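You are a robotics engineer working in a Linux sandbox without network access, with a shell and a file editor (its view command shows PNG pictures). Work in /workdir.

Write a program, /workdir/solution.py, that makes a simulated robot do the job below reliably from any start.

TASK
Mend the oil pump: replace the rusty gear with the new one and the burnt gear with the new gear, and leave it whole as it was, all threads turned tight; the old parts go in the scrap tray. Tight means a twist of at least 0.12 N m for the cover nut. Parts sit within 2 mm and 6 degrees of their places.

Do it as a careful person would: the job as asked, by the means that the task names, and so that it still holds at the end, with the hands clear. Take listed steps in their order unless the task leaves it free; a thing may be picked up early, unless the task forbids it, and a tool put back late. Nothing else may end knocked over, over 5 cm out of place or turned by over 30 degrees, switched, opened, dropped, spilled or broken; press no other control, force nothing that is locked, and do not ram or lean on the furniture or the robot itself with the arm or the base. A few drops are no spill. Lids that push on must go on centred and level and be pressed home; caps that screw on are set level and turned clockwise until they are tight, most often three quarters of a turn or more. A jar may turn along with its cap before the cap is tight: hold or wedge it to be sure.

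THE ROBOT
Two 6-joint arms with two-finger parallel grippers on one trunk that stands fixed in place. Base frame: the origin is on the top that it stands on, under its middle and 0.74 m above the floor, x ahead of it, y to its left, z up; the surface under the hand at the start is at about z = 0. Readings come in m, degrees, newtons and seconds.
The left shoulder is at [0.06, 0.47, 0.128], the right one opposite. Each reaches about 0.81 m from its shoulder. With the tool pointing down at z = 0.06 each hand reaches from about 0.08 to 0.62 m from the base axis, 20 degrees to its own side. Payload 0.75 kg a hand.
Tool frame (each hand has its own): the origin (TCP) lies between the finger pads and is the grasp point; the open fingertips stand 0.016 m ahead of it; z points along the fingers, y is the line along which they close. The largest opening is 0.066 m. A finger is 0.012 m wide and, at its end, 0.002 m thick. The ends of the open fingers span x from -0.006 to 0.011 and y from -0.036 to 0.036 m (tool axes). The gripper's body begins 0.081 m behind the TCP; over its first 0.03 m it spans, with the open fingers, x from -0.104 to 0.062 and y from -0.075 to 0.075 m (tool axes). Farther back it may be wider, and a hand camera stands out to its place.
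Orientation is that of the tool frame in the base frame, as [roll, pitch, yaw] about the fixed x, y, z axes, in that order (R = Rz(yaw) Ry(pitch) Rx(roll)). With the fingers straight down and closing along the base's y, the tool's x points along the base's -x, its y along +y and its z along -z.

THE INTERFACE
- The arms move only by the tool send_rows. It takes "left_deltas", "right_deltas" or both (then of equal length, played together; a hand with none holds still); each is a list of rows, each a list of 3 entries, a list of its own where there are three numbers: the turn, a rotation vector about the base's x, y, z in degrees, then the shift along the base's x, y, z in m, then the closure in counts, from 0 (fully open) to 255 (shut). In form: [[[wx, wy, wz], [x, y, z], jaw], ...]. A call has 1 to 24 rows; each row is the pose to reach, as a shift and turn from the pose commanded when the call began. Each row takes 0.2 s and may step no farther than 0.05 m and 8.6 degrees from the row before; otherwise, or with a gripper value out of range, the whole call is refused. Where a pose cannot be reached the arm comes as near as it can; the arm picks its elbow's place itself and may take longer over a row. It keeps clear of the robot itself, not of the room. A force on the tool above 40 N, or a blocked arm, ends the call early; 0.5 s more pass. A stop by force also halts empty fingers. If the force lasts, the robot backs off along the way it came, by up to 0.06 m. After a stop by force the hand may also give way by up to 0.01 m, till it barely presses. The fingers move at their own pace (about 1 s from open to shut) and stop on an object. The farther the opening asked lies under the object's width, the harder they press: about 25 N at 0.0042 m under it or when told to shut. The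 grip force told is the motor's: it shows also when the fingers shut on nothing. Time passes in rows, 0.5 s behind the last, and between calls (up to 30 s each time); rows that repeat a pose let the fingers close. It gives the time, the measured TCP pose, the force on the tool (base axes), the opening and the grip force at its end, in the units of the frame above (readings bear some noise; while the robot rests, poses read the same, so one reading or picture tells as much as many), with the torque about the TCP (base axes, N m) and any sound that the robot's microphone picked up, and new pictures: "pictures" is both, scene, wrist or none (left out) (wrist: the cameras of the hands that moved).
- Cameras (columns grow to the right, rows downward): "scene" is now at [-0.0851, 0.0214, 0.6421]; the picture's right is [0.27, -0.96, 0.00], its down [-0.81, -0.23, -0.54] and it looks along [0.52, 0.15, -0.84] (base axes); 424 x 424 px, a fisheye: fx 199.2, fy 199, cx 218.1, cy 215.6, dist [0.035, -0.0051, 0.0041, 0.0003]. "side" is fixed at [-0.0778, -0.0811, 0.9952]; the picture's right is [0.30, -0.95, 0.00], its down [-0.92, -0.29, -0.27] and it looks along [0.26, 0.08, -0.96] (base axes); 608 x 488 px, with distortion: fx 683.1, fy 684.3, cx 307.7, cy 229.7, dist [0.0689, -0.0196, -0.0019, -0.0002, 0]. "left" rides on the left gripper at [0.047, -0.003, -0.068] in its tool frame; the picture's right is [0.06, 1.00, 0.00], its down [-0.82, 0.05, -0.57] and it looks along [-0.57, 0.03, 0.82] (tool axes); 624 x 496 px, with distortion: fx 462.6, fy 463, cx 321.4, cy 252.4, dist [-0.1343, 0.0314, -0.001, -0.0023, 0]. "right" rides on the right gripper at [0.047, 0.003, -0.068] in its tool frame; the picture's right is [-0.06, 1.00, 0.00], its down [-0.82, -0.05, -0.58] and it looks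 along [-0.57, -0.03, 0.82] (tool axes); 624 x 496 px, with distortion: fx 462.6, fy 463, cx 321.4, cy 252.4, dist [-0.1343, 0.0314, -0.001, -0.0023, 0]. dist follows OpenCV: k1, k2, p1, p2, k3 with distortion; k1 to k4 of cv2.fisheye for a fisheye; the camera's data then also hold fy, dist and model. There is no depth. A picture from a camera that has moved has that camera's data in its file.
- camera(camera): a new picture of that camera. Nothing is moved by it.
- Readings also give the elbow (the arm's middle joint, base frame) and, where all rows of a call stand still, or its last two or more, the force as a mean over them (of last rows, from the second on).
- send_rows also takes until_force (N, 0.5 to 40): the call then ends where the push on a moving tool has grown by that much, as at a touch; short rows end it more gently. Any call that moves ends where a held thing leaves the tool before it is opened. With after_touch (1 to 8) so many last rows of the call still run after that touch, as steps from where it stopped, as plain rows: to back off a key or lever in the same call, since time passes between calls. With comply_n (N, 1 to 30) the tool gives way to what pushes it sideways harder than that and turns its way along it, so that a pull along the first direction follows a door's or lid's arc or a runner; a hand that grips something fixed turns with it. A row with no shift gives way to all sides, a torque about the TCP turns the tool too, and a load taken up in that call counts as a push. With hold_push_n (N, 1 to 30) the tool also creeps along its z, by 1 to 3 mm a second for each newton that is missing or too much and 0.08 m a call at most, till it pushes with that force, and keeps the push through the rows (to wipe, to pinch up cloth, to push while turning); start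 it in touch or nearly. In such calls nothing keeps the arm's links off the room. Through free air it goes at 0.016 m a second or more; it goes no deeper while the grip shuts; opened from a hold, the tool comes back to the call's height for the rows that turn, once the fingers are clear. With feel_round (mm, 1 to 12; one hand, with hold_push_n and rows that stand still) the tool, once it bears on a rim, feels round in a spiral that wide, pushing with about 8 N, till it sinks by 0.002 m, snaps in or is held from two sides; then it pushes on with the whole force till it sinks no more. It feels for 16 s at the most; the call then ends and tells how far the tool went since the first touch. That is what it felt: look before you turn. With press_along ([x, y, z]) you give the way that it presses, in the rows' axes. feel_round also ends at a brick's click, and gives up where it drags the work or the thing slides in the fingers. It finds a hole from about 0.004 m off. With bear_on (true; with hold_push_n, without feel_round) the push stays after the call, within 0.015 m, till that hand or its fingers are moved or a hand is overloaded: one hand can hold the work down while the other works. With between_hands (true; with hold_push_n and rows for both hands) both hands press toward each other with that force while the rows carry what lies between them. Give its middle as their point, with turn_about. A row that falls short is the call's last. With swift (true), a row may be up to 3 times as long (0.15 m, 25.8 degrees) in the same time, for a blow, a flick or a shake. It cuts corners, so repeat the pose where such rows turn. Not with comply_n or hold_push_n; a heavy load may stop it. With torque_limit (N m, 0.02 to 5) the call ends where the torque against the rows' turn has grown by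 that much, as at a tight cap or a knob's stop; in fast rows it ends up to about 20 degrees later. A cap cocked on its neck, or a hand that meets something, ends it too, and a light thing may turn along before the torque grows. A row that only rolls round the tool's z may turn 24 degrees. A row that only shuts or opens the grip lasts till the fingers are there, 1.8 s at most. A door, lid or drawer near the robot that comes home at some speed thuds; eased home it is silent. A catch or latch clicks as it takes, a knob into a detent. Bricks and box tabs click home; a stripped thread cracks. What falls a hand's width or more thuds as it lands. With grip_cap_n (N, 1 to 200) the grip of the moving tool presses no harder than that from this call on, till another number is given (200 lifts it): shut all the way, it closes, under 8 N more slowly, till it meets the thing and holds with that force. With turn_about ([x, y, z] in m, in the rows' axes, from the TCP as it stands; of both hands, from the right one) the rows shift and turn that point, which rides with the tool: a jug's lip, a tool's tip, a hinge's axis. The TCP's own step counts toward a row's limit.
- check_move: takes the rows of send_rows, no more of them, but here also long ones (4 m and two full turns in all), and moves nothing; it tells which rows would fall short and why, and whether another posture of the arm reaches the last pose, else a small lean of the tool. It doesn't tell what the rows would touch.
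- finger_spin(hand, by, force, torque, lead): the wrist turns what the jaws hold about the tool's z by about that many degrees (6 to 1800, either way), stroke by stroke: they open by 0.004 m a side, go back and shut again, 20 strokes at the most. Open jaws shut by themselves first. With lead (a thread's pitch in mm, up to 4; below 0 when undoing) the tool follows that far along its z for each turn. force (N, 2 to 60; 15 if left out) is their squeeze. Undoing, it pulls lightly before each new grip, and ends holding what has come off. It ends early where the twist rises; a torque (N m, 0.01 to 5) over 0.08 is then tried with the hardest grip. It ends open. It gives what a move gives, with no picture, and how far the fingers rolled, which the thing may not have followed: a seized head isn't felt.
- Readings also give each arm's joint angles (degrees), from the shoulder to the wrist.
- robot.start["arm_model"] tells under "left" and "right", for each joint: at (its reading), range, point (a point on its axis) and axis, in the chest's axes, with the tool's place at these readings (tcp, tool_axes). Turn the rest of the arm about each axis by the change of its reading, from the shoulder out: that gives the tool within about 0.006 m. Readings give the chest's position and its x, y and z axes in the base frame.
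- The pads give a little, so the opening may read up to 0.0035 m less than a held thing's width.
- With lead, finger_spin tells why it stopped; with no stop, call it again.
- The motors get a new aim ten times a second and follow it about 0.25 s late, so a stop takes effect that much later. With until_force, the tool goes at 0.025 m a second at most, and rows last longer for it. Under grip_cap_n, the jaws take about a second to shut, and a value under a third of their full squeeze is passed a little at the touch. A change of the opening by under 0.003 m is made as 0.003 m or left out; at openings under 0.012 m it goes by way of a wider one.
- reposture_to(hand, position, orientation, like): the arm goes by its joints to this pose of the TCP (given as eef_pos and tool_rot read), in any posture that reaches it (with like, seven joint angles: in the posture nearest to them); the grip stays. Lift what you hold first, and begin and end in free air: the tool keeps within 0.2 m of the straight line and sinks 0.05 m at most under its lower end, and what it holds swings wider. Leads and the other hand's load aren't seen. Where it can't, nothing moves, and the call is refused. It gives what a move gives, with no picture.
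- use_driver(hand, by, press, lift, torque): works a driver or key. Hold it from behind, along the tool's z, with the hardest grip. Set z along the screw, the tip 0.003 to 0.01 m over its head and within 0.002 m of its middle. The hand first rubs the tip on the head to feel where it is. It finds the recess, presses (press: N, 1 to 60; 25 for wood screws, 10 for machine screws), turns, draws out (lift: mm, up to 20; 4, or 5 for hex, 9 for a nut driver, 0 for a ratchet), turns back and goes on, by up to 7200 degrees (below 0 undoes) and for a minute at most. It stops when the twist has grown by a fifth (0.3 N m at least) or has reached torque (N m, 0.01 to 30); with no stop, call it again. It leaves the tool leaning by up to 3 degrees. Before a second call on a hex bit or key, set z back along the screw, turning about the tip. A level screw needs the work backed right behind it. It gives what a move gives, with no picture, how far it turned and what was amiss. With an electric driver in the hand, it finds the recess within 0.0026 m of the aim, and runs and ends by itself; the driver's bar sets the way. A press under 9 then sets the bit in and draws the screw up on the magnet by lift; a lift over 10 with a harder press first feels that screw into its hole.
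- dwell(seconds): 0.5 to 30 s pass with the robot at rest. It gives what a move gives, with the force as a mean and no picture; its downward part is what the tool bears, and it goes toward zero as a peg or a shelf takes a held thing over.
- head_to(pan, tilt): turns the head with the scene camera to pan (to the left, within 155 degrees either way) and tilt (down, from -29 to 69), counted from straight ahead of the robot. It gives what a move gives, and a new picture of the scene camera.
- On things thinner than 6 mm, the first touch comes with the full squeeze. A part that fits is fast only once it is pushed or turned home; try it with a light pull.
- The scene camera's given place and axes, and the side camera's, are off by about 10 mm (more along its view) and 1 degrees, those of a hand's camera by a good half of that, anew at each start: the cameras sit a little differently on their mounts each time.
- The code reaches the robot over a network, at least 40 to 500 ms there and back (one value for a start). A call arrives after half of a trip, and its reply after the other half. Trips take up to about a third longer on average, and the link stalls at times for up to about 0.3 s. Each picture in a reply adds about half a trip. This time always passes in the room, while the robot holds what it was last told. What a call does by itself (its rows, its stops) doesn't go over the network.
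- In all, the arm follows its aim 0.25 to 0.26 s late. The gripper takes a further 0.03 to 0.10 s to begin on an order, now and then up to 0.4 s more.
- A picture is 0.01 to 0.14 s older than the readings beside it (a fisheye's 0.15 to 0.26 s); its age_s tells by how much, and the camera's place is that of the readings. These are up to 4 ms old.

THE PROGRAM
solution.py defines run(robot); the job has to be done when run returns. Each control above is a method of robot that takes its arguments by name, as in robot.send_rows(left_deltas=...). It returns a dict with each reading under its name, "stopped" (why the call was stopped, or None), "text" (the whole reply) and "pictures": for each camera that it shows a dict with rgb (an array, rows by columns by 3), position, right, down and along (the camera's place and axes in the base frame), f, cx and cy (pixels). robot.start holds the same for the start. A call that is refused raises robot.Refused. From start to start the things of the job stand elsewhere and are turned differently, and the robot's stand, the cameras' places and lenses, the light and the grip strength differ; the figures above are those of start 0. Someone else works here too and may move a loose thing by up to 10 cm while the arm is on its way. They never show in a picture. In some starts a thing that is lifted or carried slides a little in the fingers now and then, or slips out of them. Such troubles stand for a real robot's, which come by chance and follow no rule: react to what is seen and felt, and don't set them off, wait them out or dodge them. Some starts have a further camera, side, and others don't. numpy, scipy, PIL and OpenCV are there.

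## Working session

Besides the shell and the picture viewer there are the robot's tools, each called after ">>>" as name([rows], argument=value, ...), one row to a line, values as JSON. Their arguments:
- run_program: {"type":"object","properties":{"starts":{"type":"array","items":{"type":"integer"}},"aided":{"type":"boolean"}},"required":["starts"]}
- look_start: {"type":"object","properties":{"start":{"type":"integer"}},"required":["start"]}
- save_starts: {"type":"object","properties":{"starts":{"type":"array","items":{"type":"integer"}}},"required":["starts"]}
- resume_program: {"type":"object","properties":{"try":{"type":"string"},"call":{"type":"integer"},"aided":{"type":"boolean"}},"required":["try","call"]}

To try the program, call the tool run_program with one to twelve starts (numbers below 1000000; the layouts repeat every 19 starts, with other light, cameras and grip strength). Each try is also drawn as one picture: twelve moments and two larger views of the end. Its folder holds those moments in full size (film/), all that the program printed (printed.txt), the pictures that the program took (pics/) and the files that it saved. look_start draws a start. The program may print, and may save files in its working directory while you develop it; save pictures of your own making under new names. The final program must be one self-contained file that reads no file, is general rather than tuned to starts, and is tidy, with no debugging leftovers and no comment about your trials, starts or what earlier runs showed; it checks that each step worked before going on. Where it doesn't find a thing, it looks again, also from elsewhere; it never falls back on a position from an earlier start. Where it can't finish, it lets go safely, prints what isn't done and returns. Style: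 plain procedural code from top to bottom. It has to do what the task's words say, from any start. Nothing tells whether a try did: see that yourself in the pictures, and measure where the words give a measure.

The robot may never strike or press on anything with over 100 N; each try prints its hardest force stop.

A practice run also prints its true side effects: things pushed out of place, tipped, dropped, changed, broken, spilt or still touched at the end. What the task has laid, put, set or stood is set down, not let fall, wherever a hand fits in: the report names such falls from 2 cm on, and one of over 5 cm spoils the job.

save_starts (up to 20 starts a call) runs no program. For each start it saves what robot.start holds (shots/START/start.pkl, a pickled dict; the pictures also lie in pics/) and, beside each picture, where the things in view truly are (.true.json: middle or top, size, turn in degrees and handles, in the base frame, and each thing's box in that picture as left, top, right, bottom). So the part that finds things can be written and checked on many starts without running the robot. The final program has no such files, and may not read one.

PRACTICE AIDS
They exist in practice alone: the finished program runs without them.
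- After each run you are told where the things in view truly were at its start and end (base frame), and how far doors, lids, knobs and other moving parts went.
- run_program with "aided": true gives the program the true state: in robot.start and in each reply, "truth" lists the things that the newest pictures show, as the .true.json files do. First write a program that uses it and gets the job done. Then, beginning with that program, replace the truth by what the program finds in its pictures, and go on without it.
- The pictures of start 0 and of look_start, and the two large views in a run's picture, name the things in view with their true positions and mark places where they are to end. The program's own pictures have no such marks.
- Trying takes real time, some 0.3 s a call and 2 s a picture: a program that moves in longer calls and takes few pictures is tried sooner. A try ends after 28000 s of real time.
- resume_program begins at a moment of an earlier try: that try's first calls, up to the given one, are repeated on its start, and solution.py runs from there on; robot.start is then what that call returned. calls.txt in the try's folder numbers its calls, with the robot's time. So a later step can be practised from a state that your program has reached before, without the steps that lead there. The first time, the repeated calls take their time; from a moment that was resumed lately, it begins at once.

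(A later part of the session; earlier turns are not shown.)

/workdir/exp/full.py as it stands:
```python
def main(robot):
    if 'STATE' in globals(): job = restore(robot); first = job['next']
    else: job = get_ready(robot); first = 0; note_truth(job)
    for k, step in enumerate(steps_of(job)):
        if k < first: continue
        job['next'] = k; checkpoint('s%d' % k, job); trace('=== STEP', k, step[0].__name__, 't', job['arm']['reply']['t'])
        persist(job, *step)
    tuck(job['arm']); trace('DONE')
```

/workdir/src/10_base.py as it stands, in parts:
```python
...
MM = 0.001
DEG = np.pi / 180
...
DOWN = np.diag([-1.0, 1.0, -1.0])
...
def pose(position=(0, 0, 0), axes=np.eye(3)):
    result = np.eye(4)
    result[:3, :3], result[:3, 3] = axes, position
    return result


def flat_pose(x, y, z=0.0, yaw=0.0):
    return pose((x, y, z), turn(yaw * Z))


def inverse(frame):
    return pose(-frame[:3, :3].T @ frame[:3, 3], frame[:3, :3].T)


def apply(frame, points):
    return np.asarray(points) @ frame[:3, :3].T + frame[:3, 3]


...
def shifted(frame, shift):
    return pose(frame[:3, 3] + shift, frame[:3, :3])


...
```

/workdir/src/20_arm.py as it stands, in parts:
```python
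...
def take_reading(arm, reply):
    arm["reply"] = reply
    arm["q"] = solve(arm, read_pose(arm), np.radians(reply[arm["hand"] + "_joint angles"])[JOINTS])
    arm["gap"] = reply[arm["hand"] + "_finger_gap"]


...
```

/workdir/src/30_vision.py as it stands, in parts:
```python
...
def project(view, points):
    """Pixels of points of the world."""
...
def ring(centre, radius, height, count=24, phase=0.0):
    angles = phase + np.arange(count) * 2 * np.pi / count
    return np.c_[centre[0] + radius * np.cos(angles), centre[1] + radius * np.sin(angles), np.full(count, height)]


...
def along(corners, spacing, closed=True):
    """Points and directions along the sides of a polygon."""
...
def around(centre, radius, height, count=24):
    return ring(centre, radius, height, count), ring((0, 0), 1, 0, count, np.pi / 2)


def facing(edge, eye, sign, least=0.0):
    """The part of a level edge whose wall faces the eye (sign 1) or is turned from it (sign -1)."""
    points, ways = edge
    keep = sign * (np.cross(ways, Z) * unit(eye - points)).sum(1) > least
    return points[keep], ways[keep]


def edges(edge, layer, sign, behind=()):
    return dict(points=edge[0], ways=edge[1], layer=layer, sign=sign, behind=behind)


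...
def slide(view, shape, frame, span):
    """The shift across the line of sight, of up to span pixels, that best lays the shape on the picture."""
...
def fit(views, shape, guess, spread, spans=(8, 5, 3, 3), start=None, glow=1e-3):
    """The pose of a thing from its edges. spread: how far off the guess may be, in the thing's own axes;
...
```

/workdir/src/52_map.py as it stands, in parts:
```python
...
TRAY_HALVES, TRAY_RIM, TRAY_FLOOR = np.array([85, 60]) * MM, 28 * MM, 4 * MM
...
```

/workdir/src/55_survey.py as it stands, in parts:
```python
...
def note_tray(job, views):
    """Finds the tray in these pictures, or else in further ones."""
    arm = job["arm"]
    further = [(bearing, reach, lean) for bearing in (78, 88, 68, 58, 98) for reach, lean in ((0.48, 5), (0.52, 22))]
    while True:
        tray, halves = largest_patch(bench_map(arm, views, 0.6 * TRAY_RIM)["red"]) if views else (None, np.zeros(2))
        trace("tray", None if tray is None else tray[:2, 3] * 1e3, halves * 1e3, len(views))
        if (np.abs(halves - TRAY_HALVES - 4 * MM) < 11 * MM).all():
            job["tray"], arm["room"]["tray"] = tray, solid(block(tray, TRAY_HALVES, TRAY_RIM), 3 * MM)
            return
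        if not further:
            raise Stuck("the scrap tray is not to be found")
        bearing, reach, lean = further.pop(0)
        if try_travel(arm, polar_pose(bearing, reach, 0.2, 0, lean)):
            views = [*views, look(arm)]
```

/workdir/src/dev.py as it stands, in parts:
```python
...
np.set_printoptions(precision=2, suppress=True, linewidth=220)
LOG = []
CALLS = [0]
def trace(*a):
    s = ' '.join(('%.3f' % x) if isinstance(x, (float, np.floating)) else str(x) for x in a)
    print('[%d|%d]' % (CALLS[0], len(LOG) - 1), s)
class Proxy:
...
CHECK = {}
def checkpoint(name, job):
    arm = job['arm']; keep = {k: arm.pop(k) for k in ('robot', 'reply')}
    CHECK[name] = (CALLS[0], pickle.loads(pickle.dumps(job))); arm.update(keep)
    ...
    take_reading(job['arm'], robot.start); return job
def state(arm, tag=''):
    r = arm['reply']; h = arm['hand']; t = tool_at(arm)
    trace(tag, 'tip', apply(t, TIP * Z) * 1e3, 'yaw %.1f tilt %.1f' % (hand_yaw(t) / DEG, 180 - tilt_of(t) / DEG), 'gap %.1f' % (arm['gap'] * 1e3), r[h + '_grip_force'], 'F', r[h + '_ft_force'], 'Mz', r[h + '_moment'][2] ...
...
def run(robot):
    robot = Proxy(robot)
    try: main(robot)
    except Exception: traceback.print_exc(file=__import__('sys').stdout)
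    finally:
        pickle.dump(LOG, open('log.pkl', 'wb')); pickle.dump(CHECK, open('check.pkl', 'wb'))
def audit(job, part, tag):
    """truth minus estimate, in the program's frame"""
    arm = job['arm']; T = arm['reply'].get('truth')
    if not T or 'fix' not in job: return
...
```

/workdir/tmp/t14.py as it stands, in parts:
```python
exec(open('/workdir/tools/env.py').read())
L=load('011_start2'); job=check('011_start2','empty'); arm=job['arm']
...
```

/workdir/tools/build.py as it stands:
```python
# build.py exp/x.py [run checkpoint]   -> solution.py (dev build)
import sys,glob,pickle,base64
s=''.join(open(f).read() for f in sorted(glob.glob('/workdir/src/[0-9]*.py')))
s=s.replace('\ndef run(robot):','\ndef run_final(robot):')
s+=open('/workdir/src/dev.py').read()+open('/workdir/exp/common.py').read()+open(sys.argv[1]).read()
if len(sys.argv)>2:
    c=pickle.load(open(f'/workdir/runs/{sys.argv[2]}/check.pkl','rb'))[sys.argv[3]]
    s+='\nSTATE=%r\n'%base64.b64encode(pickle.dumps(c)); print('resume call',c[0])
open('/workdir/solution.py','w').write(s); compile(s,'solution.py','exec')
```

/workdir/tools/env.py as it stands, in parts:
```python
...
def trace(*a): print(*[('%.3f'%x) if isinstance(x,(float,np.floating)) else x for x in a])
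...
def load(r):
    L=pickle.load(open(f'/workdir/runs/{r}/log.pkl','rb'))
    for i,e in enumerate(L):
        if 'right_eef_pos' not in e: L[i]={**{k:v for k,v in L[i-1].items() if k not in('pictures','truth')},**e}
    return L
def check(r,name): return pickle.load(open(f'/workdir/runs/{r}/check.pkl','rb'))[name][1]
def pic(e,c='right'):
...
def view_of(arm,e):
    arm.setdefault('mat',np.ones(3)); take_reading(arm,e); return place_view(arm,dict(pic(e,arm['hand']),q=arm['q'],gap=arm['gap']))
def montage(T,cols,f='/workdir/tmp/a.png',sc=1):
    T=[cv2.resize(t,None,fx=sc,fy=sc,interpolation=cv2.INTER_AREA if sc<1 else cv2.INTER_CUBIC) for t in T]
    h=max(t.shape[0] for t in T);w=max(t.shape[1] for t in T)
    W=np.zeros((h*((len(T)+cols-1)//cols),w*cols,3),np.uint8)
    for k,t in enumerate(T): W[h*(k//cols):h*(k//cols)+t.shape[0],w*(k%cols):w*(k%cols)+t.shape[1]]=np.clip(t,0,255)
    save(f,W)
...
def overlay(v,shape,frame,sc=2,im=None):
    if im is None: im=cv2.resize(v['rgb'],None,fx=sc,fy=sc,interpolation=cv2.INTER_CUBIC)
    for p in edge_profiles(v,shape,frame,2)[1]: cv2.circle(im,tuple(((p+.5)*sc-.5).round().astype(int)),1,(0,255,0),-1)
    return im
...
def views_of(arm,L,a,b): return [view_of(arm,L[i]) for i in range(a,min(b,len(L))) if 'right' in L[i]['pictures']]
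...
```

>>> run_program(starts=[2], aided=true)

```text
start 2: the program ran to its end; ended at 69 s after 45 calls; force stops 0; side effects: none; picture: runs/018_start2/film.png
truly, at the start (base frame, m): new gear middle [0.267, -0.372, 0.026], turned -173.0 degrees; new gear middle [0.379, -0.22, 0.026], turned -47.0 degrees; pump cover middle [0.236, -0.02, 0.061], turned -90.0 degrees; cover nut middle [0.2, 0.027, 0.063], turned -90.0 degrees; cover nut middle [0.2, -0.067, 0.063], turned -90.0 degrees; cover nut middle [0.272, -0.02, 0.063], turned -90.0 degrees; scrap tray top [0.193, 0.185, 0.004], turned -69.0 degrees; leaflet middle [0.483, 0.081, 0.133], turned -91.0 degrees; scrap tray middle [0.193, 0.185, 0.014], turned -69.0 degrees; gear rack middle [0.295, -0.24, 0.01], turned -90.0 degrees; spanner middle [0.5, -0.42, 0.004], turned -30.0 degrees
truly, at the end (base frame, m): new gear middle [0.267, -0.372, 0.026], turned -173.0 degrees; new gear middle [0.379, -0.22, 0.026], turned -47.0 degrees; pump cover middle [0.236, -0.02, 0.061], turned -90.0 degrees; cover nut middle [0.2, 0.027, 0.063], turned -90.0 degrees; cover nut middle [0.2, -0.067, 0.063], turned -90.0 degrees; cover nut middle [0.272, -0.02, 0.063], turned -90.0 degrees; scrap tray top [0.193, 0.185, 0.004], turned -69.0 degrees; scrap tray middle [0.193, 0.185, 0.014], turned -69.0 degrees; leaflet middle [0.483, 0.081, 0.133], turned -91.0 degrees; gear rack middle [0.295, -0.24, 0.01], turned -90.0 degrees
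[5|5] leaflet 0.154 0.678
[25|25] sights 10 [(0.97, 224)]
[27|27] calib -60 [ 0.01  0.98 -1.46  0.25 -0.01 -0.  ] 0.958 158
[29|29] calib -30 [ 0.07  0.54 -0.02  0.06  0.12  0.1 ] 0.973 180
[31|31] calib 0 [ 0.09 -0.24 -0.27 -0.05 -0.09 -0.1 ] 0.976 205
[33|33] calib 0 [ 0.01  0.04 -0.24  0.01  0.1   0.1 ] 0.927 152
[35|35] calib 30 [ 0.28 -0.03  0.14  0.03 -0.03  0.04] 0.956 175
[37|37] calib 55 [-0.26 -0.09 -0.78  0.08  0.09  0.09] 0.942 97
[39|39] calib 70 [ 0.25  0.37 -0.09  0.07 -0.    0.03] 0.955 171
[41|41] calib 100 [-0.19 -0.23 -0.53  0.03 -0.03  0.02] 0.952 140
[43|43] calib 130 [-0.27  0.6  -0.25  0.15  0.04  0.01] 0.917 154
[45|45] calib 180 [-0.24  0.03 -0.17  0.09 -0.02 -0.04] 0.920 92
[45|45] calibrated [ 0.   -0.29  0.46  4.95 -1.31 -0.94] 0.000 [ 40.81   4.36 -71.41] [ 0.22 -0.01] 1.685 0.852
[45|45] leaflet fit 0.578 155 [-24.34  24.35   0.04  -0.     0.     1.73]
[45|45] tray [179.48 199.29] [99.83 65.56] 20
[45|45] bench: rack [ 289.32 -229.46] [75.85 31.88] lumps [[ 380.62 -207.38    0.  ]
 [ 270.55 -366.      0.  ]
 [ 536.5  -435.5     0.  ]]
Traceback (most recent call last):
  File "solution.py", line 1853, in run
    try: main(robot)
         ~~~~^^^^^^^
  File "solution.py", line 1881, in main
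    job['next'] = k; checkpoint('s%d' % k, job); trace('=== STEP', k, step[0].__name__, 't', job['arm']['reply']['t'])
                     ~~~~~~~~~~^^^^^^^^^^^^^^^^
  File "solution.py", line 1840, in checkpoint
    CHECK[name] = (CALLS[0], pickle.loads(pickle.dumps(job))); arm.update(keep)
                                          ~~~~~~~~~~~~^^^^^
_pickle.PicklingError: Can't pickle <function cover_shape at 0x7f306de2a520>: import of module '<run_path>' failed
```

```bash
cd /workdir && wc -l src/*.py | tail -14 && python3 - <<'E'
s=open('/workdir/src/dev.py').read()
a=s.index('def checkpoint'); b=s.index('def state')
s=s[:a]+'''import io
class Pk(pickle.Pickler):
    def persistent_id(s, o):
        for n in ('GEAR', 'OLD_GEAR', 'NUT', 'COVER'):
            if o is globals()[n]: return n
class Unpk(pickle.Unpickler):
    def persistent_load(s, n): return globals()[n]
def checkpoint(name, job):
    arm = job['arm']; keep = {k: arm.pop(k) for k in ('robot', 'reply')}
    f = io.BytesIO(); Pk(f).dump(job); CHECK[name] = (CALLS[0], f.getvalue()); arm.update(keep)
def restore(robot):
    CALLS[0], data = pickle.loads(__import__('base64').b64decode(STATE)); job = Unpk(io.BytesIO(data)).load()
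    job['arm']['robot'] = robot
    take_reading(job['arm'], robot.start); return job
'''+s[b:]
open('/workdir/src/dev.py','w').write(s)
s=open('/workdir/tools/env.py').read()
s=s.replace("def check(r,name): return pickle.load(open(f'/workdir/runs/{r}/check.pkl','rb'))[name][1]","""import io
class Unpk(pickle.Unpickler):
    def persistent_load(s, n): return globals()[n]
def check(r,name):
    c=pickle.load(open(f'/workdir/runs/{r}/check.pkl','rb'))[name][1]
    return Unpk(io.BytesIO(c)).load() if isinstance(c,bytes) else c""")
open('/workdir/tools/env.py','w').write(s)
s=open('/workdir/src/55_survey.py').read()
s=s.replace("(np.abs(halves - TRAY_HALVES - 4 * MM) < 11 * MM).all()","(np.abs(halves - TRAY_HALVES - 8 * MM) < 14 * MM).all()")
open('/workdir/src/55_survey.py','w').write(s)
s=open('/workdir/src/50_calib.py').read()
import re
s=re.sub(r'\n *trace\("calib", yaw[^\n]*','',s)
open('/workdir/src/50_calib.py','w').write(s)
s=open('/workdir/src/dev.py').read()
s=s.replace("    print('[%d|%d]' % (CALLS[0], len(LOG) - 1), s)","""    s = '[%d|%d] ' % (CALLS[0], len(LOG) - 1) + ' '.join(s.split()); LINES.append(s)
    if str(a[0]).startswith(('TROUBLE', 'DONE', 'TEXT')): print(s)""").replace("LOG = []","LOG = []; LINES = []")
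s=s.replace("    finally:\n","    finally:\n        open('trace.txt', 'w').write('\\n'.join(LINES) + '\\n')\n")
open('/workdir/src/dev.py','w').write(s)
E
python3 tools/build.py exp/full.py
```

```text
   90 src/10_base.py
  263 src/20_arm.py
  217 src/30_vision.py
   95 src/40_shapes.py
  130 src/45_room.py
  110 src/50_calib.py
  114 src/52_map.py
  117 src/55_survey.py
  121 src/57_parts.py
  252 src/60_handle.py
  308 src/65_job.py
   54 src/dev.py
 1871 total
```

>>> run_program(starts=[2], aided=true)

```text
start 2: the program ran to its end; ended at 1764 s after 1549 calls; force stops 0; side effects: none; picture: runs/019_start2/film.png
truly, at the start (base frame, m): new gear middle [0.267, -0.372, 0.026], turned -173.0 degrees; new gear middle [0.379, -0.22, 0.026], turned -47.0 degrees; pump cover middle [0.236, -0.02, 0.061], turned -90.0 degrees; cover nut middle [0.2, 0.027, 0.063], turned -90.0 degrees; cover nut middle [0.2, -0.067, 0.063], turned -90.0 degrees; cover nut middle [0.272, -0.02, 0.063], turned -90.0 degrees; scrap tray top [0.193, 0.185, 0.004], turned -69.0 degrees; leaflet middle [0.483, 0.081, 0.133], turned -91.0 degrees; scrap tray middle [0.193, 0.185, 0.014], turned -69.0 degrees; gear rack middle [0.295, -0.24, 0.01], turned -90.0 degrees; spanner middle [0.5, -0.42, 0.004], turned -30.0 degrees
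truly, at the end (base frame, m): new gear middle [0.23, -0.038, 0.042], turned -142.0 degrees; new gear middle [0.23, -0.002, 0.042], turned 54.0 degrees; pump cover middle [0.237, -0.02, 0.061], turned -90.0 degrees; cover nut middle [0.2, 0.027, 0.063], turned 25.0 degrees; cover nut middle [0.2, -0.067, 0.063], turned 139.0 degrees; cover nut middle [0.272, -0.02, 0.063], turned 82.0 degrees; rusty gear middle [0.181, 0.23, 0.027], turned -135.0 degrees; burnt gear middle [0.206, 0.16, 0.027], turned -67.0 degrees; scrap tray top [0.193, 0.185, 0.004], turned -69.0 degrees; gear rack middle [0.295, -0.24, 0.01], turned -90.0 degrees; spanner middle [0.5, -0.42, 0.004], turned -30.0 degrees; scrap tray middle [0.193, 0.185, 0.014], turned -69.0 degrees
Trouble: the nut 2 has moved.
[1069|1069] TROUBLE None
[1069|1069] TEXT
[1549|1549] DONE
```

```bash
cd /workdir && grep -v "lower\|CHECKP" runs/019_start2/trace.txt | cut -c1-200
```

```text
[5|5] leaflet 0.154 0.678
[25|25] sights 10 [(0.97, 223)]
[45|45] calibrated [ 0. -0.23 0.53 4.91 -1.42 -1. ] 0.001 [ 40.89 4.34 -71.52] [ 0.22 -0.01] 1.738 0.734
[45|45] leaflet fit 0.543 146 [-24.48 24.77 0.05 -0. 0. 1.71]
[45|45] tray [179.48 199.29] [99.83 65.56] 20
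[45|45] bench: rack [ 289.46 -228.18] [77.15 32.03] lumps [[ 380.14 -207. 0. ] [ 269.79 -365.79 0. ] [ 525.5 -429.17 0. ]]
[45|45] === STEP 0 take_off_nut t 69.200
[45|45] strokes nut 1 0 120 0.375
[63|63] stroke tip [189.97 34.75 62.06] yaw 120.6 tilt 0.5 gap 13.2 29.100 F [2.5, 6.5, 5.6] Mz 0.000 None
[75|75] stroke tip [189.69 35.98 61.27] yaw 121.1 tilt 0.7 gap 13.2 28.900 F [1.9, 7.9, 4.2] Mz 0.000 None
[178|178] pull 0.175
[186|186] pull 0.001
[199|199] pull -0.100
[211|211] pull 0.017
[221|221] pull 6.101
[221|221] free after 19
[230|230] set down nut 1 [111. -33. 0.] tilt 0.000 lean -0.000 height -0.276
[233|233] === STEP 1 take_off_nut t 288.300
[233|233] strokes nut 2 0 120 0.366
[248|248] stroke tip [191.62 -57.85 62.78] yaw 121.6 tilt 0.9 gap 13.2 29.200 F [0.5, 5.6, 5.0] Mz -0.060 None
[255|255] stroke tip [192.07 -58.7 61.58] yaw 121.3 tilt 0.7 gap 13.2 29.000 F [1.5, 4.2, 2.8] Mz -0.070 None
[348|348] pull -0.064
[356|356] pull 0.022
[364|364] pull 0.022
[372|372] pull -0.078
[382|382] pull 5.548
[382|382] free after 19
[391|391] set down nut 2 [ 216. -138. 0.] tilt 0.000 lean -0.000 height -0.790
[394|394] === STEP 2 take_off_nut t 474.800
[394|394] strokes nut 3 0 120 0.351
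[410|410] stroke tip [263.02 -9.95 61.93] yaw 121.1 tilt 0.8 gap 13.2 28.800 F [2.1, 2.7, 4.2] Mz -0.040 None
[417|417] stroke tip [263.31 -10.4 61.75] yaw 120.9 tilt 0.6 gap 13.2 28.600 F [2.1, 4.2, 3.5] Mz -0.050 None
[518|518] pull -0.118
[531|531] pull -0.106
[539|539] pull 0.009
[549|549] pull -0.032
[558|558] pull 3.150
[558|558] free after 19
[567|567] set down nut 3 [111. -84. 0.] tilt 0.000 lean 0.000 height 1.345
[570|570] === STEP 3 take_off_cover t 677.800
[585|585] gripped cover tip [221.27 -10.49 59.45] yaw 92.0 tilt 0.3 gap 21.8 29.300 F [0.6, 2.8, 0.3] Mz -0.030 None
[605|605] set down cover [ 126. -189. 0.] tilt 0.000 lean -0.073 height -0.640
[608|608] === STEP 4 look_inside t 713.500
[611|611] inside [(np.float64(-17.9), np.float32(2.31)), (np.float64(-0.1), np.float32(0.97))]
[611|611] === STEP 5 scrap t 718.600
[626|626] gripped rusty gear tip [220.01 6.65 52.3 ] yaw 123.8 tilt 0.8 gap 11.2 29.000 F [-0.2, -4.5, 0.0] Mz 0.050 None
[649|649] in tray -0.153
[652|652] === STEP 6 fit_gear t 759.300
[657|657] standing 0.983 297
[657|657] AUDIT located new gear 1 at [ 374.85 -207.8 26. ] err [1.4 1.9 0. ] tilt 0/0
[660|660] hover new gear 1 0.949 148 [-0.57 0.1 0.32 -0.02 0.03 0.01]
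[670|670] gripped new gear 1 tip [ 376.51 -207.64 37.84] yaw 10.8 tilt 0.2 gap 10.9 28.800 F [-1.8, -2.2, -0.5] Mz 0.000 None
[672|672] hold new gear 1 0.963 77 [ 0.26 0.49 0.16 -0.65 0.14 -0.16]
[672|672] AUDIT held new gear 1 at [ 372.99 -209.1 54.15] err [ 2.3 2.1 -0.2] tilt 1/1
[676|676] hold new gear 1 0.562 45 [-0.29 -0.25 0.3 0.42 -0.26 0.03]
[676|676] AUDIT held new gear 1 at [223.79 9.18 86.65] err [-0.2 0.4 -0.6] tilt 1/1
[697|697] inserted new gear 1 0.378
[700|700] === STEP 7 scrap t 815.400
[710|710] gripped burnt gear tip [222.57 -26.3 52.75] yaw 61.3 tilt 0.4 gap 10.9 28.900 F [2.0, 4.5, 0.4] Mz 0.010 None
[731|731] in tray 0.197
[734|734] === STEP 8 fit_gear t 847.200
[740|740] standing 0.967 293
[740|740] AUDIT located new gear 2 at [ 266.15 -363.27 26. ] err [2.8 2. 0. ] tilt 0/0
[743|743] hover new gear 2 0.981 152 [-0.12 -0.17 0.21 -0.03 -0.02 0.04]
[758|758] gripped new gear 2 tip [ 268.93 -361.46 37.27] yaw 28.6 tilt 0.4 gap 10.9 28.700 F [0.7, 1.0, -0.9] Mz -0.020 None
[760|760] hold new gear 2 0.927 76 [ 0.31 -0.16 -0.2 0.08 0.4 -0.09]
[760|760] AUDIT held new gear 2 at [ 264.92 -363.93 57.35] err [ 3. 1.6 -0.3] tilt 0/0
[763|763] hold new gear 2 0.214 18 [ 0.51 0.43 -1.65 -0.36 -0.25 -0.83]
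[763|763] AUDIT held new gear 2 at [222.84 -28.09 82.8 ] err [-0.1 0.6 -0.8] tilt 1/0
[791|791] inserted new gear 2 0.468
[794|794] === STEP 9 fit_cover t 911.600
[799|799] standing 0.892 240
[799|799] AUDIT located cover at [ 134.51 -187.45 12.5 ] err [0.1 0.2 0.5] tilt 0/0
[802|802] hover cover 0.914 74 [-0.69 -0.48 0.04 0.01 0.01 0.13]
[811|811] gripped cover tip [ 128.64 -186.83 12.02] yaw 80.4 tilt 0.4 gap 21.8 29.200 F [-0.3, -0.8, 1.7] Mz -0.010 None
[813|813] hold cover 0.932 41 [ 0.21 0.17 0.01 0.41 -0.4 0.02]
[813|813] AUDIT held cover at [ 134.17 -190.52 41.19] err [ 1.5 0.3 -0.2] tilt 0/0
[816|816] hold cover 0.932 41 [ 0.05 0.03 -0.02 0.09 -0.11 0.01]
[816|816] AUDIT held cover at [226. -9.87 98.88] err [0.2 0.5 1.1] tilt 0/1
[838|838] inserted cover -0.260
[841|841] === STEP 10 fit_nut t 963.300
[847|847] standing 0.985 131
[847|847] AUDIT located nut 1 at [110.66 -32.38 6.5 ] err [ 0.2 -0.5 0.5] tilt 0/0
[850|850] hover nut 1 0.984 60 [ 0.35 -0.23 -0.47 -0. -0.01 0.74]
[854|854] gripped nut 1 tip [111.73 -32.82 3.89] yaw 0.2 tilt 0.1 gap 13.2 28.900 F [-0.1, 3.5, 0.0] Mz -0.030 None
[855|855] strokes nut 1 0 120 0.208
[858|858] hold nut 1 0.872 41 [-0.47 -0.11 1.57 -0.46 0.01 0.36]
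[858|858] AUDIT held nut 1 at [189.78 34.74 94.65] err [ 0.1 -1.2 2.4] tilt 1/1
[870|870] AUDIT on stud nut 1 at [189.7 35.92 69.06] err [ 0.1 -0.4 1.9] tilt 0/1
[872|872] pull 1.480
[874|874] strokes nut 1 180 120 0.208
[893|893] twist 0.944 13.200 0.090
[933|933] twist 0.549 13.200 0.070
[1047|1047] twist 0.467 13.200 0.100
[1055|1055] twist 0.453 13.200 0.200
[1056|1056] twist 0.845 13.200 0.270
[1057|1057] twist 1.554 13.200 0.330
[1057|1057] tight after 18 easy 0.861
[1057|1057] tight tip [189.99 35.41 62.87] yaw 112.1 tilt 0.3 gap 13.2 29.100 F [0.8, -0.6, -0.5] Mz 0.330 None
[1060|1060] === STEP 11 fit_nut t 1205.600
[1066|1066] standing 1.000 136
[1066|1066] AUDIT located nut 2 at [ 219.99 -137.77 6.5 ] err [1.1 0.2 0.5] tilt 0/0
[1069|1069] hover nut 2 0.000 0 [-0.29 -3.32 -1.58 0. 0. 0. ]
[1069|1069] TROUBLE None
[1069|1069] TEXT
[1096|1096] bench: rack [ 289.5 -232.45] [75.87 32.12] lumps [[ 169.33 -629. 0. ] [ 193.5 -630. 0. ] [ 543. -438.75 0. ]]
[1096|1096] search nut 2 [[ 153. -618. 0. ] [ 168. -618. 0. ] [ 183. -618. 0. ] [ 199.12 -616.88 0. ] [ 213.75 -616.5 0. ] [ 222. -616.5 0. ] [ 309.67 -613.67 0. ] [ 371.4 -613.2 0. ] [ 516. -609. 0. 
[1101|1101] standing 1.000 134
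[1101|1101] AUDIT located nut 2 at [ 202.49 -229.92 6.5 ] err [1.4 0.7 0.5] tilt 0/0
[1104|1104] hover nut 2 0.967 59 [-0.24 -0.14 -0.71 0. -0.02 -0.04]
[1112|1112] gripped nut 2 tip [ 202.55 -229.55 4.26] yaw 11.3 tilt 0.1 gap 13.2 28.600 F [0.0, 0.4, 0.2] Mz -0.010 None
[1113|1113] strokes nut 2 0 120 0.192
[1115|1115] hold nut 2 0.729 35 [-0.79 -0.14 1.48 -0.94 -0.04 1.61]
[1115|1115] AUDIT held nut 2 at [191.71 -59.48 93.05] err [ 1. -0.9 1.9] tilt 1/1
[1123|1123] AUDIT on stud nut 2 at [192.47 -58.64 68.11] err [0.2 0.2 1.9] tilt 1/0
[1125|1125] pull 1.554
[1127|1127] strokes nut 2 240 120 0.186
[1144|1144] twist 0.563 13.200 0.040
[1291|1291] twist 0.502 13.200 0.190
[1299|1299] twist 0.416 13.200 0.250
[1300|1300] twist 0.721 13.200 0.340
[1301|1301] twist 1.082 13.500 0.340
[1302|1302] twist 0.551 13.900 0.290
[1303|1303] twist 0.876 14.200 0.320
[1304|1304] twist 0.458 14.500 0.280
[1305|1305] twist 0.514 14.500 0.280
[1316|1316] twist 1.578 12.200 0.400
[1316|1316] tight after 18 easy 1.092
[1316|1316] tight tip [187.36 -64.29 61.27] yaw 47.1 tilt 1.8 gap 12.2 29.600 F [-2.0, -8.1, 4.1] Mz 0.400 None
[1319|1319] === STEP 12 fit_nut t 1506.600
[1324|1324] standing 0.992 129
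[1324|1324] AUDIT located nut 3 at [113.02 -83.84 6.5 ] err [ 0.4 -0. 0.5] tilt 0/0
[1327|1327] hover nut 3 0.967 59 [ 0.12 -0.17 -0.56 0. -0.01 0.3 ]
[1334|1334] gripped nut 3 tip [112.91 -84.72 4.22] yaw 0.3 tilt 0.2 gap 13.2 29.100 F [0.0, 1.3, 0.5] Mz 0.030 None
[1335|1335] strokes nut 3 0 120 0.159
[1338|1338] hold nut 3 0.739 34 [-0.5 -0.07 1.09 -0.25 -0.4 -0.63]
[1338|1338] AUDIT held nut 3 at [262.07 -9.73 93.32] err [ 1.2 -0.5 2.7] tilt 1/1
[1347|1347] AUDIT on stud nut 3 at [262.1 -7.99 68. ] err [ 1.1 -1.3 2. ] tilt 0/0
[1349|1349] pull 2.175
[1351|1351] strokes nut 3 240 120 0.159
[1372|1372] twist 0.823 13.200 0.070
[1542|1542] twist 0.705 13.200 0.210
[1543|1543] twist 1.221 13.200 0.240
[1544|1544] twist 1.404 13.200 0.330
[1544|1544] tight after 18 easy 0.982
[1544|1544] tight tip [262.73 -9.3 61.93] yaw 109.1 tilt 0.0 gap 13.2 28.900 F [3.1, 4.9, 0.3] Mz 0.330 None
[1549|1549] DONE
```

View /workdir/runs/019_start2/film.png

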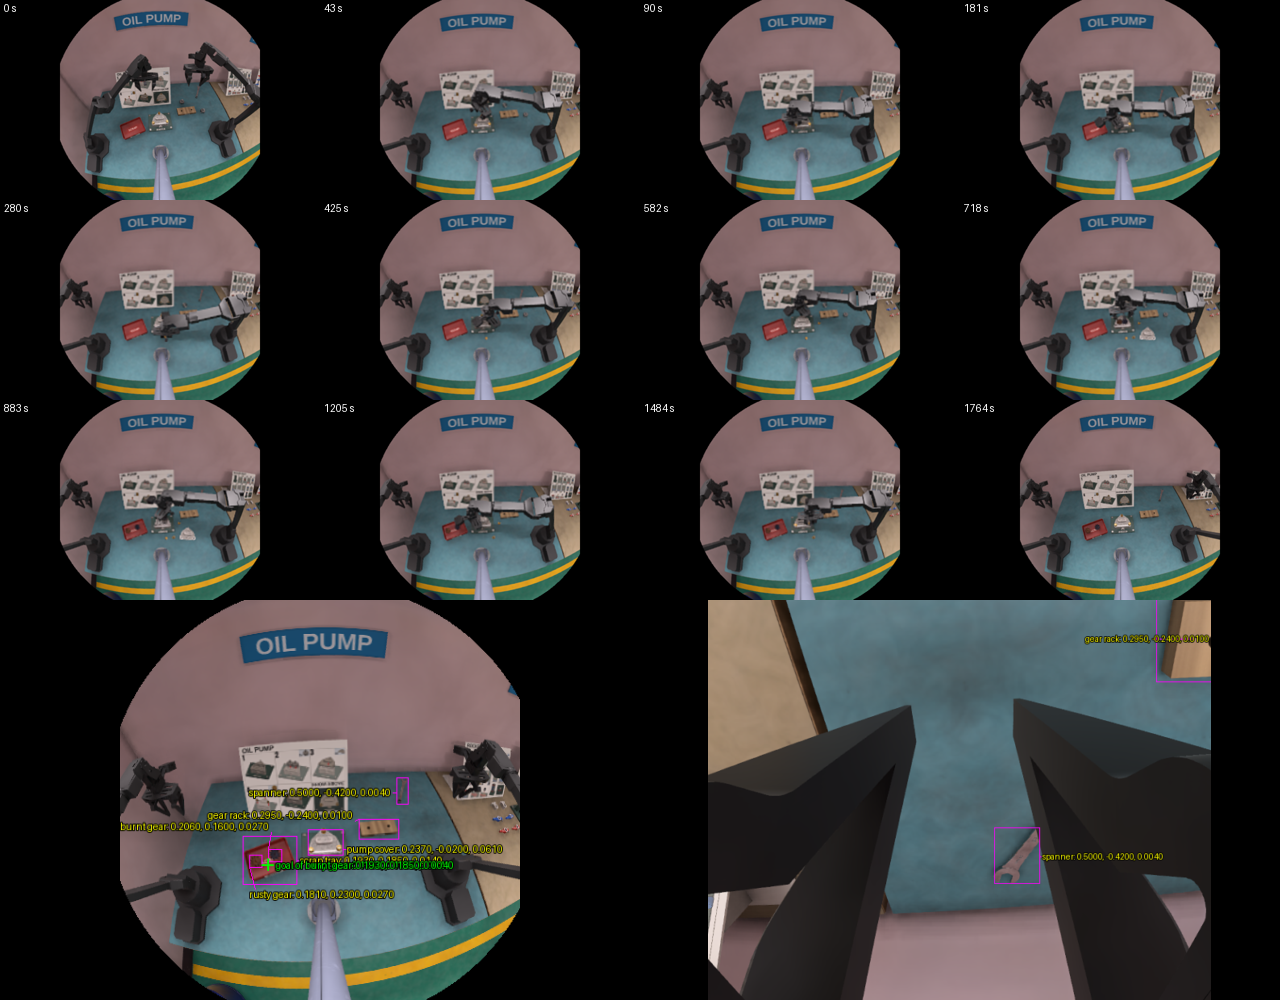

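```bash
cd /workdir
ls -la --time-style=full-iso runs/019_start2 runs/018_start2 | cut -c30- | head -24; python3 - <<'E'
exec(open('/workdir/tools/env.py').read())
L=load('019_start2'); job=check('019_start2','s12'); arm=job['arm']
for a,b in ((874,1060),(1127,1319),(1351,1547)):
    o=[]
    for i in range(a,b):
        r=L[i]['args'].get('right_deltas')
        if not r: continue
        w=np.array(r[-1][0])
        if r[-1][2]==255 and np.linalg.norm(w)>3:
            o.append('%s%.2f/%.1f'%('S' if np.linalg.norm(w)>50 else '',L[i]['right_moment'][2],L[i]['right_finger_gap']*1e3) if np.linalg.norm(w)>50 or L[i]['right_finger_gap']>0.0134 else '%.2f'%L[i]['right_moment'][2])
    print(' '.join(o)); print()
E
grep "lower" runs/019_start2/trace.txt | sed -n '1,8p;40,58p' | cut -c1-120
```

```text
4096 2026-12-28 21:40:03.031314757 +0000 .
4096 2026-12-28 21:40:32.491315834 +0000 ..
 885 1970-01-01 00:00:00.000000000 +0000 calls.txt
   5 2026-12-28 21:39:58.850603465 +0000 check.pkl
4096 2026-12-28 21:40:03.019314757 +0000 film
5440 1970-01-01 00:00:00.000000000 +0000 film.png
4517 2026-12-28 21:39:58.847562045 +0000 log.pkl
4096 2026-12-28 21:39:55.894697401 +0000 pics
1708 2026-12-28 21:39:58.839314604 +0000 printed.txt
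8093 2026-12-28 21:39:10.129512089 +0000 solution.py



 4096 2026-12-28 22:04:37.595368651 +0000 .
 4096 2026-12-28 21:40:32.491315834 +0000 ..
35125 1970-01-01 00:00:00.000000000 +0000 calls.txt
68037 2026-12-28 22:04:09.399914636 +0000 check.pkl
 4096 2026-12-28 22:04:37.447368646 +0000 film
79026 1970-01-01 00:00:00.000000000 +0000 film.png
46980 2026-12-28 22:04:09.391367620 +0000 log.pkl
 4096 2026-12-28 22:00:22.949657743 +0000 pics
   89 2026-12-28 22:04:09.355834708 +0000 printed.txt
S0.09/13.2 S0.06/13.2 S0.06/13.2 S0.06/12.9 S0.06/12.9 S0.07/13.2 S0.06/13.2 S0.06/13.2 S0.02/13.2 S0.02/13.2 S0.02/13.2 S0.04/13.2 S0.08/13.2 S0.04/12.9 S0.02/13.2 S0.03/13.2 0.03 0.06 0.06 0.07 0.05 0.02 0.08 0.07 0.07 0.03 0.05 0.01 0.04 0.07 0.02 0.06 0.07 0.02 0.06 0.07 0.02 0.06 0.06 0.02 0.01 0.07 0.02 0.02 0.02 0.10 0.20 0.27 0.33

S0.04/13.2 S0.02/13.2 S0.04/12.9 S0.00/13.2 S0.05/13.2 S0.00/13.2 S0.06/13.2 S0.07/13.2 S0.06/13.2 S0.08/13.2 S0.02/12.9 S0.07/12.9 S0.05/13.2 S0.07/13.2 S0.07/12.9 S0.08/13.2 -0.01 -0.05 0.03 0.07 0.03 0.01 0.09 -0.04 0.06 0.01 0.05 0.02 0.01 0.08 0.05 0.07 0.05 0.07 0.02 0.08 0.07 0.09 -0.02 0.11 0.06 0.07 0.05 0.00 0.16 0.19 0.22 0.25 0.34 0.34/13.5 0.29/13.9 0.32/14.2 0.28/14.5 0.28/14.5 0.24/14.9 0.12/14.2 0.05/13.9 0.08 0.14 0.10 0.20 0.22 0.16 0.21 0.40 0.11

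S0.07/13.2 S0.06/13.2 S0.05/13.2 S0.02/13.2 S0.08/13.2 S0.04/13.2 S0.06/13.2 S0.05/13.2 S0.07/13.2 S0.07/13.2 S0.05/13.2 S0.06/13.2 S0.02/13.2 S0.05/13.2 S0.04/12.9 S0.07/12.9 0.01 0.05 0.07 0.06 0.03 0.04 0.07 0.06 0.05 0.08 0.03 0.05 0.05 0.08 0.03 0.06 0.08 0.05 0.02 0.05 0.04 0.05 -0.01 0.05 0.04 0.03 0.02 0.07 0.10 0.11 0.19 0.21 0.24 0.33

[225|225] lower 6.142 [ 0.24 0.58 -7.19] [-0.4, -0.6, 1.6]
[226|226] lower 3.142 [ 0.43 0.35 -4.59] [0.0, -1.0, 1.3]
[227|227] lower 0.142 [ 0.23 -0.72 -2.22] [-0.8, 0.0, 1.4]
[228|228] lower -2.858 [ 0.18 -1.3 0.37] [-0.2, -0.9, 9.7]
[229|229] lower -5.858 [ 0.13 -1.66 0.45] [-0.7, -1.1, 14.5]
[386|386] lower 5.708 [-0.28 0.17 -4.48] [-1.1, -2.7, 1.0]
[387|387] lower 2.708 [-1.09 -0.48 -2.56] [0.1, 0.5, 1.9]
[388|388] lower -0.292 [-1.79 -1. -0.1 ] [0.0, 0.0, 2.3]
[783|783] lower 16.255 [ -0.12 -0.04 -17.8 ] [0.6, 0.3, 0.6]
[784|784] lower 13.255 [ -0.02 0.05 -14.78] [0.4, 0.1, 0.2]
[785|785] lower 10.255 [ 0.53 -0.52 -12.18] [0.5, -0.1, 3.1]
[786|786] lower 7.255 [ 0.1 -0.25 -8.35] [0.8, 0.5, -0.1]
[787|787] lower 4.255 [-0.08 -0.11 -5.53] [0.7, 0.3, 0.8]
[788|788] lower 1.255 [ 0.27 -0.28 -2.73] [-0.8, 0.3, 0.5]
[789|789] lower -1.745 [ 0.47 -0.07 -0.57] [0.1, -1.4, 6.3]
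[790|790] lower -4.745 [ 0.47 -0.07 -0.57] [-0.8, -3.3, 11.2]
[830|830] lower 13.780 [ 0.49 1.04 -14.85] [-2.1, -4.8, -2.1]
[831|831] lower 10.780 [ 0.05 -0.14 -12.91] [-0.5, 0.6, 0.0]
[832|832] lower 7.780 [ -0.11 -0.03 -10.5 ] [-0.7, 1.1, -0.2]
[833|833] lower 4.780 [-0.02 -0.11 -7.13] [-0.3, 0.3, 0.4]
[834|834] lower 1.780 [-0.06 0.32 -3.94] [0.5, 0.5, 0.2]
[835|835] lower -1.220 [-0.27 -0.03 -1.13] [-0.6, 0.8, 1.4]
[836|836] lower -4.220 [-0.01 -0.12 0.18] [0.0, 3.1, 9.3]
[837|837] lower -7.220 [-0.02 -0.15 0.16] [-1.5, -0.3, 14.1]
```

```bash
cd /workdir && cat > tmp/t20.py <<'E'
exec(open('/workdir/tools/env.py').read())
r='019_start2'; L=load(r); job=check(r,'s12'); arm=job['arm']
T=[]
for i,c in ((850,(110.66,-32.38)),(1104,(202.5,-229.9)),(1327,(113,-83.8))):
    v=view_of(arm,L[i]); g=flat_pose(c[0]*MM,c[1]*MM)
    f=max((fit([v],nut_shape,g@flat_pose(0,0,0,s*DEG),[.003,.003,1e-4,.002,.002,.3],glow=1) for s in (0,20,40)),key=lambda f:f['count'])
    p=project(v,apply(f['pose'],[0,0,.006])).astype(int); im=overlay(v,nut_shape,f['pose'],4); T.append(im[4*p[1]-220:4*p[1]+220,4*p[0]-220:4*p[0]+220]); print(f['share'],f['grown'])
for i in (858,1115,1338):
    v=view_of(arm,L[i]); g=v['tool']@pose((0,0,.0205),DOWN)
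    f=fit([v],nut_shape,g,[.002,.002,1e-4,.02,.02,.1],glow=1)
    p=project(v,apply(f['pose'],[0,0,.006])).astype(int); im=overlay(v,nut_shape,f['pose'],4); T.append(im[4*p[1]-220:4*p[1]+220,4*p[0]-220:4*p[0]+220]); print(f['share'],f['grown'],(inverse(v['tool'])@f['pose'])[:3,3]*1e3)
montage(T,3)
E
python3 tmp/t20.py
```

```text
1.0 -0.20935973628730722
0.9836065573770492 -0.3704567609702229
0.967741935483871 -0.2794625190727033
0.8695652173913043 -0.17859230551559124 [ 0.86 -0.07 20.51]
0.6521739130434783 -0.7498473212998489 [ 0.38 -0.09 20.51]
0.7608695652173914 0.019599660075086157 [-0.18 -0.01 20.51]
```

View /workdir/tmp/a.png

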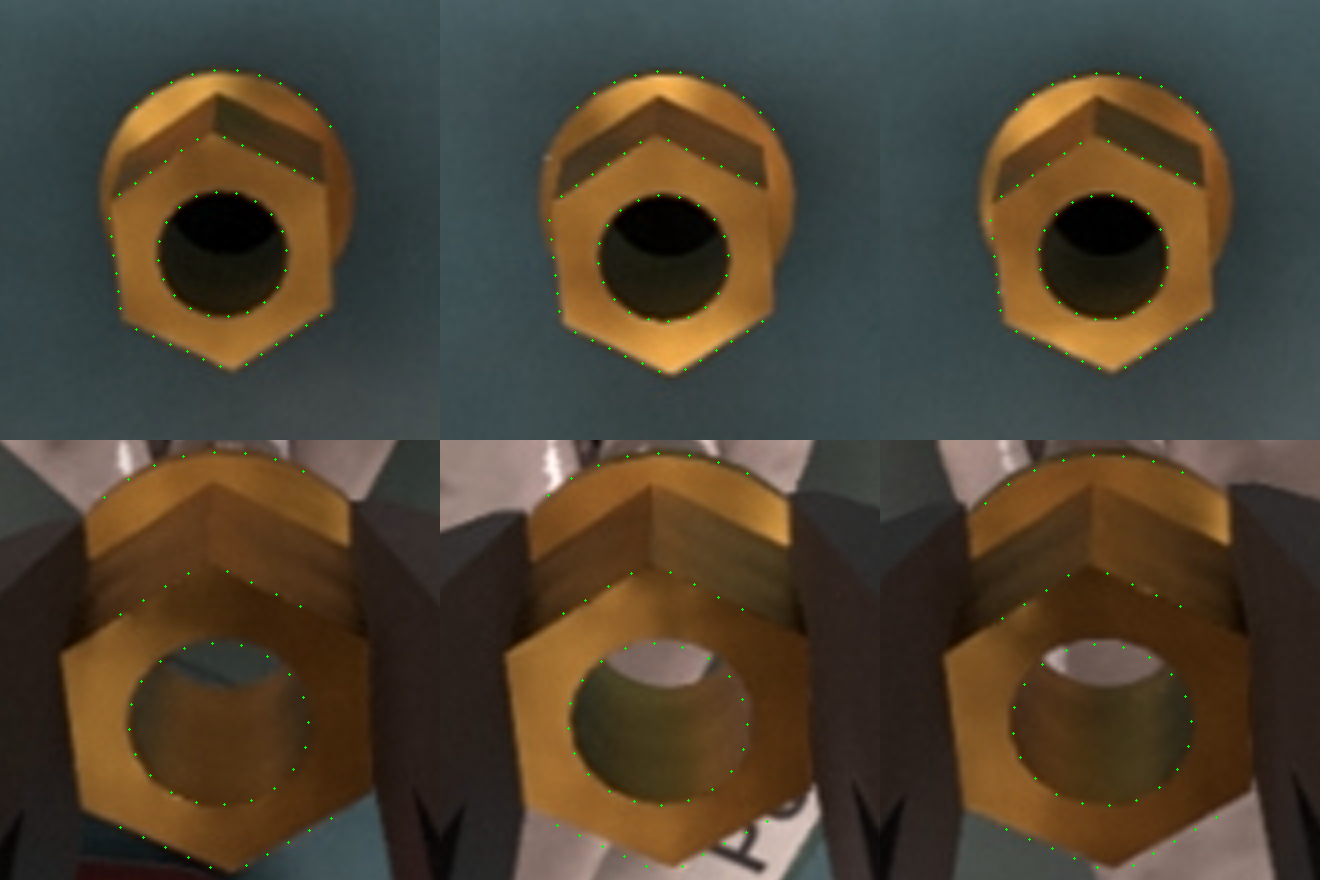

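```bash
cd /workdir && cat > tmp/t21.py <<'E'
exec(open('/workdir/tools/env.py').read())
r='019_start2'; L=load(r); job=check(r,'s12'); arm=job['arm']
def mk(bore=4.27,corner=8.27,fl=9,H=13,lay='warm',near=('red',0)):
    def shape(eye):
        corners = ring((0, 0), corner*MM, H*MM, 6)
        return [edges(around((0, 0), bore*MM, H*MM, 24), lay, -1),
            edges(facing(along(corners, 1.0 * MM), eye, -1, 0.03), "warm", 1),
            edges(facing(along(corners, 1.0 * MM), eye, 1, 0.03), *near),
            edges(facing(around((0, 0), fl*MM, 0, 48), eye, 1, 0.1), "warm", 1)]
    return shape
sets=[((843,847,850),(110.66,-32.38)),((1098,1101,1104),(202.5,-229.9)),((1321,1324,1327),(113,-83.8))]
VS=[]
for idx,c in sets:
    V=views_of(arm,L,idx[0]-2,idx[2]+1)[-3:]; VS.append((V,flat_pose(c[0]*MM,c[1]*MM)))
H=[view_of(arm,L[i]) for i in (858,1115,1338)]
for kw in (dict(lay='red'),dict(),dict(near=('warm',0)),dict(corner=8.2),dict(bore=4.2),dict(bore=4.35),dict(fl=8.9),dict(H=12.5)):
    sh=mk(**kw); print(kw)
    for (V,g),v in zip(VS,H):
        f=max((fit(V,sh,g@flat_pose(0,0,0,s*DEG),[.003,.003,.003,.002,.002,.3],glow=1) for s in (0,20,40)),key=lambda f:f['count'])
        f1=fit(V[-1:],sh,f['pose'],[.003,.003,.003,.002,.002,.3],glow=1)
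        g=v['tool']@pose((0,0,.0205),DOWN)
        h=max((fit([v],sh,g,[.002,.002,.002,.02,.02,.1],(10,6,4,3,3),st,glow=1) for st in (g,shifted(g,slide(v,sh,g,30)))),key=lambda f:f['count'])
        print('  multi z %.2f sh %.2f g %.2f | single dz %.2f g %.2f | hand'%(f['pose'][2,3]*1e3,f['share'],f['grown'],(f1['pose'][2,3]-f['pose'][2,3])*1e3,f1['grown']),(inverse(v['tool'])@h['pose'])[:3,3]*1e3,'sh %.2f g %.2f'%(h['share'],h['grown']))
E
python3 tmp/t21.py
```

```text
{'lay': 'red'}
  multi z 0.34 sh 0.96 g -0.36 | single dz -1.88 g 0.09 | hand [ 0.02 -0.18 22.45] sh 0.90 g 0.67
  multi z -0.65 sh 0.96 g -0.26 | single dz -2.09 g 0.19 | hand [-0.39 -0.3  22.55] sh 0.72 g -0.28
  multi z 0.43 sh 0.98 g -0.35 | single dz -2.43 g 0.11 | hand [-0.91 -0.09 22.29] sh 0.73 g 0.66
{}
  multi z 0.35 sh 0.96 g -0.38 | single dz -1.76 g 0.05 | hand [-0.2  -0.2  22.94] sh 0.95 g 0.96
  multi z -0.63 sh 0.96 g -0.27 | single dz -1.96 g 0.14 | hand [-0.54 -0.25 22.75] sh 0.76 g -0.00
  multi z 0.43 sh 0.98 g -0.36 | single dz -2.30 g 0.07 | hand [-0.68 -0.07 21.75] sh 0.83 g 0.43
{'near': ('warm', 0)}
  multi z 0.35 sh 0.94 g -0.38 | single dz -1.73 g 0.04 | hand [-0.16 -0.19 22.83] sh 0.93 g 0.93
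  multi z -0.62 sh 0.96 g -0.27 | single dz -2.00 g 0.15 | hand [-0.55 -0.27 22.81] sh 0.78 g 0.00
  multi z 0.44 sh 0.98 g -0.37 | single dz -2.29 g 0.07 | hand [-0.73 -0.08 21.94] sh 0.76 g 0.39
{'corner': 8.2}
  multi z 0.39 sh 0.93 g -0.26 | single dz -1.52 g 0.10 | hand [-0.07 -0.18 22.54] sh 0.97 g 0.92
  multi z -0.61 sh 0.96 g -0.15 | single dz -1.77 g 0.21 | hand [-0.59 -0.22 22.74] sh 0.78 g 0.21
  multi z 0.45 sh 0.98 g -0.25 | single dz -2.02 g 0.12 | hand [-0.83 -0.09 22.03] sh 0.80 g 0.61
{'bore': 4.2}
  multi z 0.34 sh 0.95 g -0.32 | single dz -2.56 g 0.29 | hand [-0.38 -0.22 23.3 ] sh 0.93 g 1.18
  multi z -0.66 sh 0.96 g -0.21 | single dz -2.87 g 0.41 | hand [-0.5  -0.32 22.75] sh 0.73 g -0.06
  multi z 0.42 sh 0.98 g -0.30 | single dz -3.03 g 0.30 | hand [-0.65 -0.05 21.58] sh 0.80 g 0.56
{'bore': 4.35}
  multi z 0.39 sh 0.94 g -0.46 | single dz -0.74 g -0.26 | hand [ 0.11 -0.16 22.26] sh 0.97 g 0.55
  multi z -0.60 sh 0.97 g -0.36 | single dz -0.88 g -0.18 | hand [-0.71 -0.19 23.04] sh 0.78 g 0.28
  multi z 0.44 sh 0.98 g -0.45 | single dz -1.21 g -0.25 | hand [-0.74 -0.08 21.99] sh 0.81 g 0.35
{'fl': 8.9}
  multi z 0.30 sh 0.97 g -0.31 | single dz -0.77 g -0.09 | hand [ 0.01 -0.18 22.68] sh 0.97 g 0.94
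  multi z -0.66 sh 0.98 g -0.22 | single dz -1.01 g 0.02 | hand [-0.39 -0.22 22.61] sh 0.76 g 0.06
  multi z 0.40 sh 0.98 g -0.31 | single dz -1.33 g -0.07 | hand [-0.55 -0.07 21.67] sh 0.83 g 0.46
{'H': 12.5}
  multi z 0.74 sh 0.98 g -0.27 | single dz -0.66 g -0.10 | hand [ 0.08 -0.17 22.13] sh 0.95 g 0.97
  multi z -0.17 sh 0.98 g -0.23 | single dz -0.99 g 0.01 | hand [-0.43 -0.18 22.26] sh 0.78 g 0.32
  multi z 0.89 sh 0.98 g -0.31 | single dz -1.32 g -0.07 | hand [-0.55 -0.05 21.34] sh 0.80 g 0.58
```

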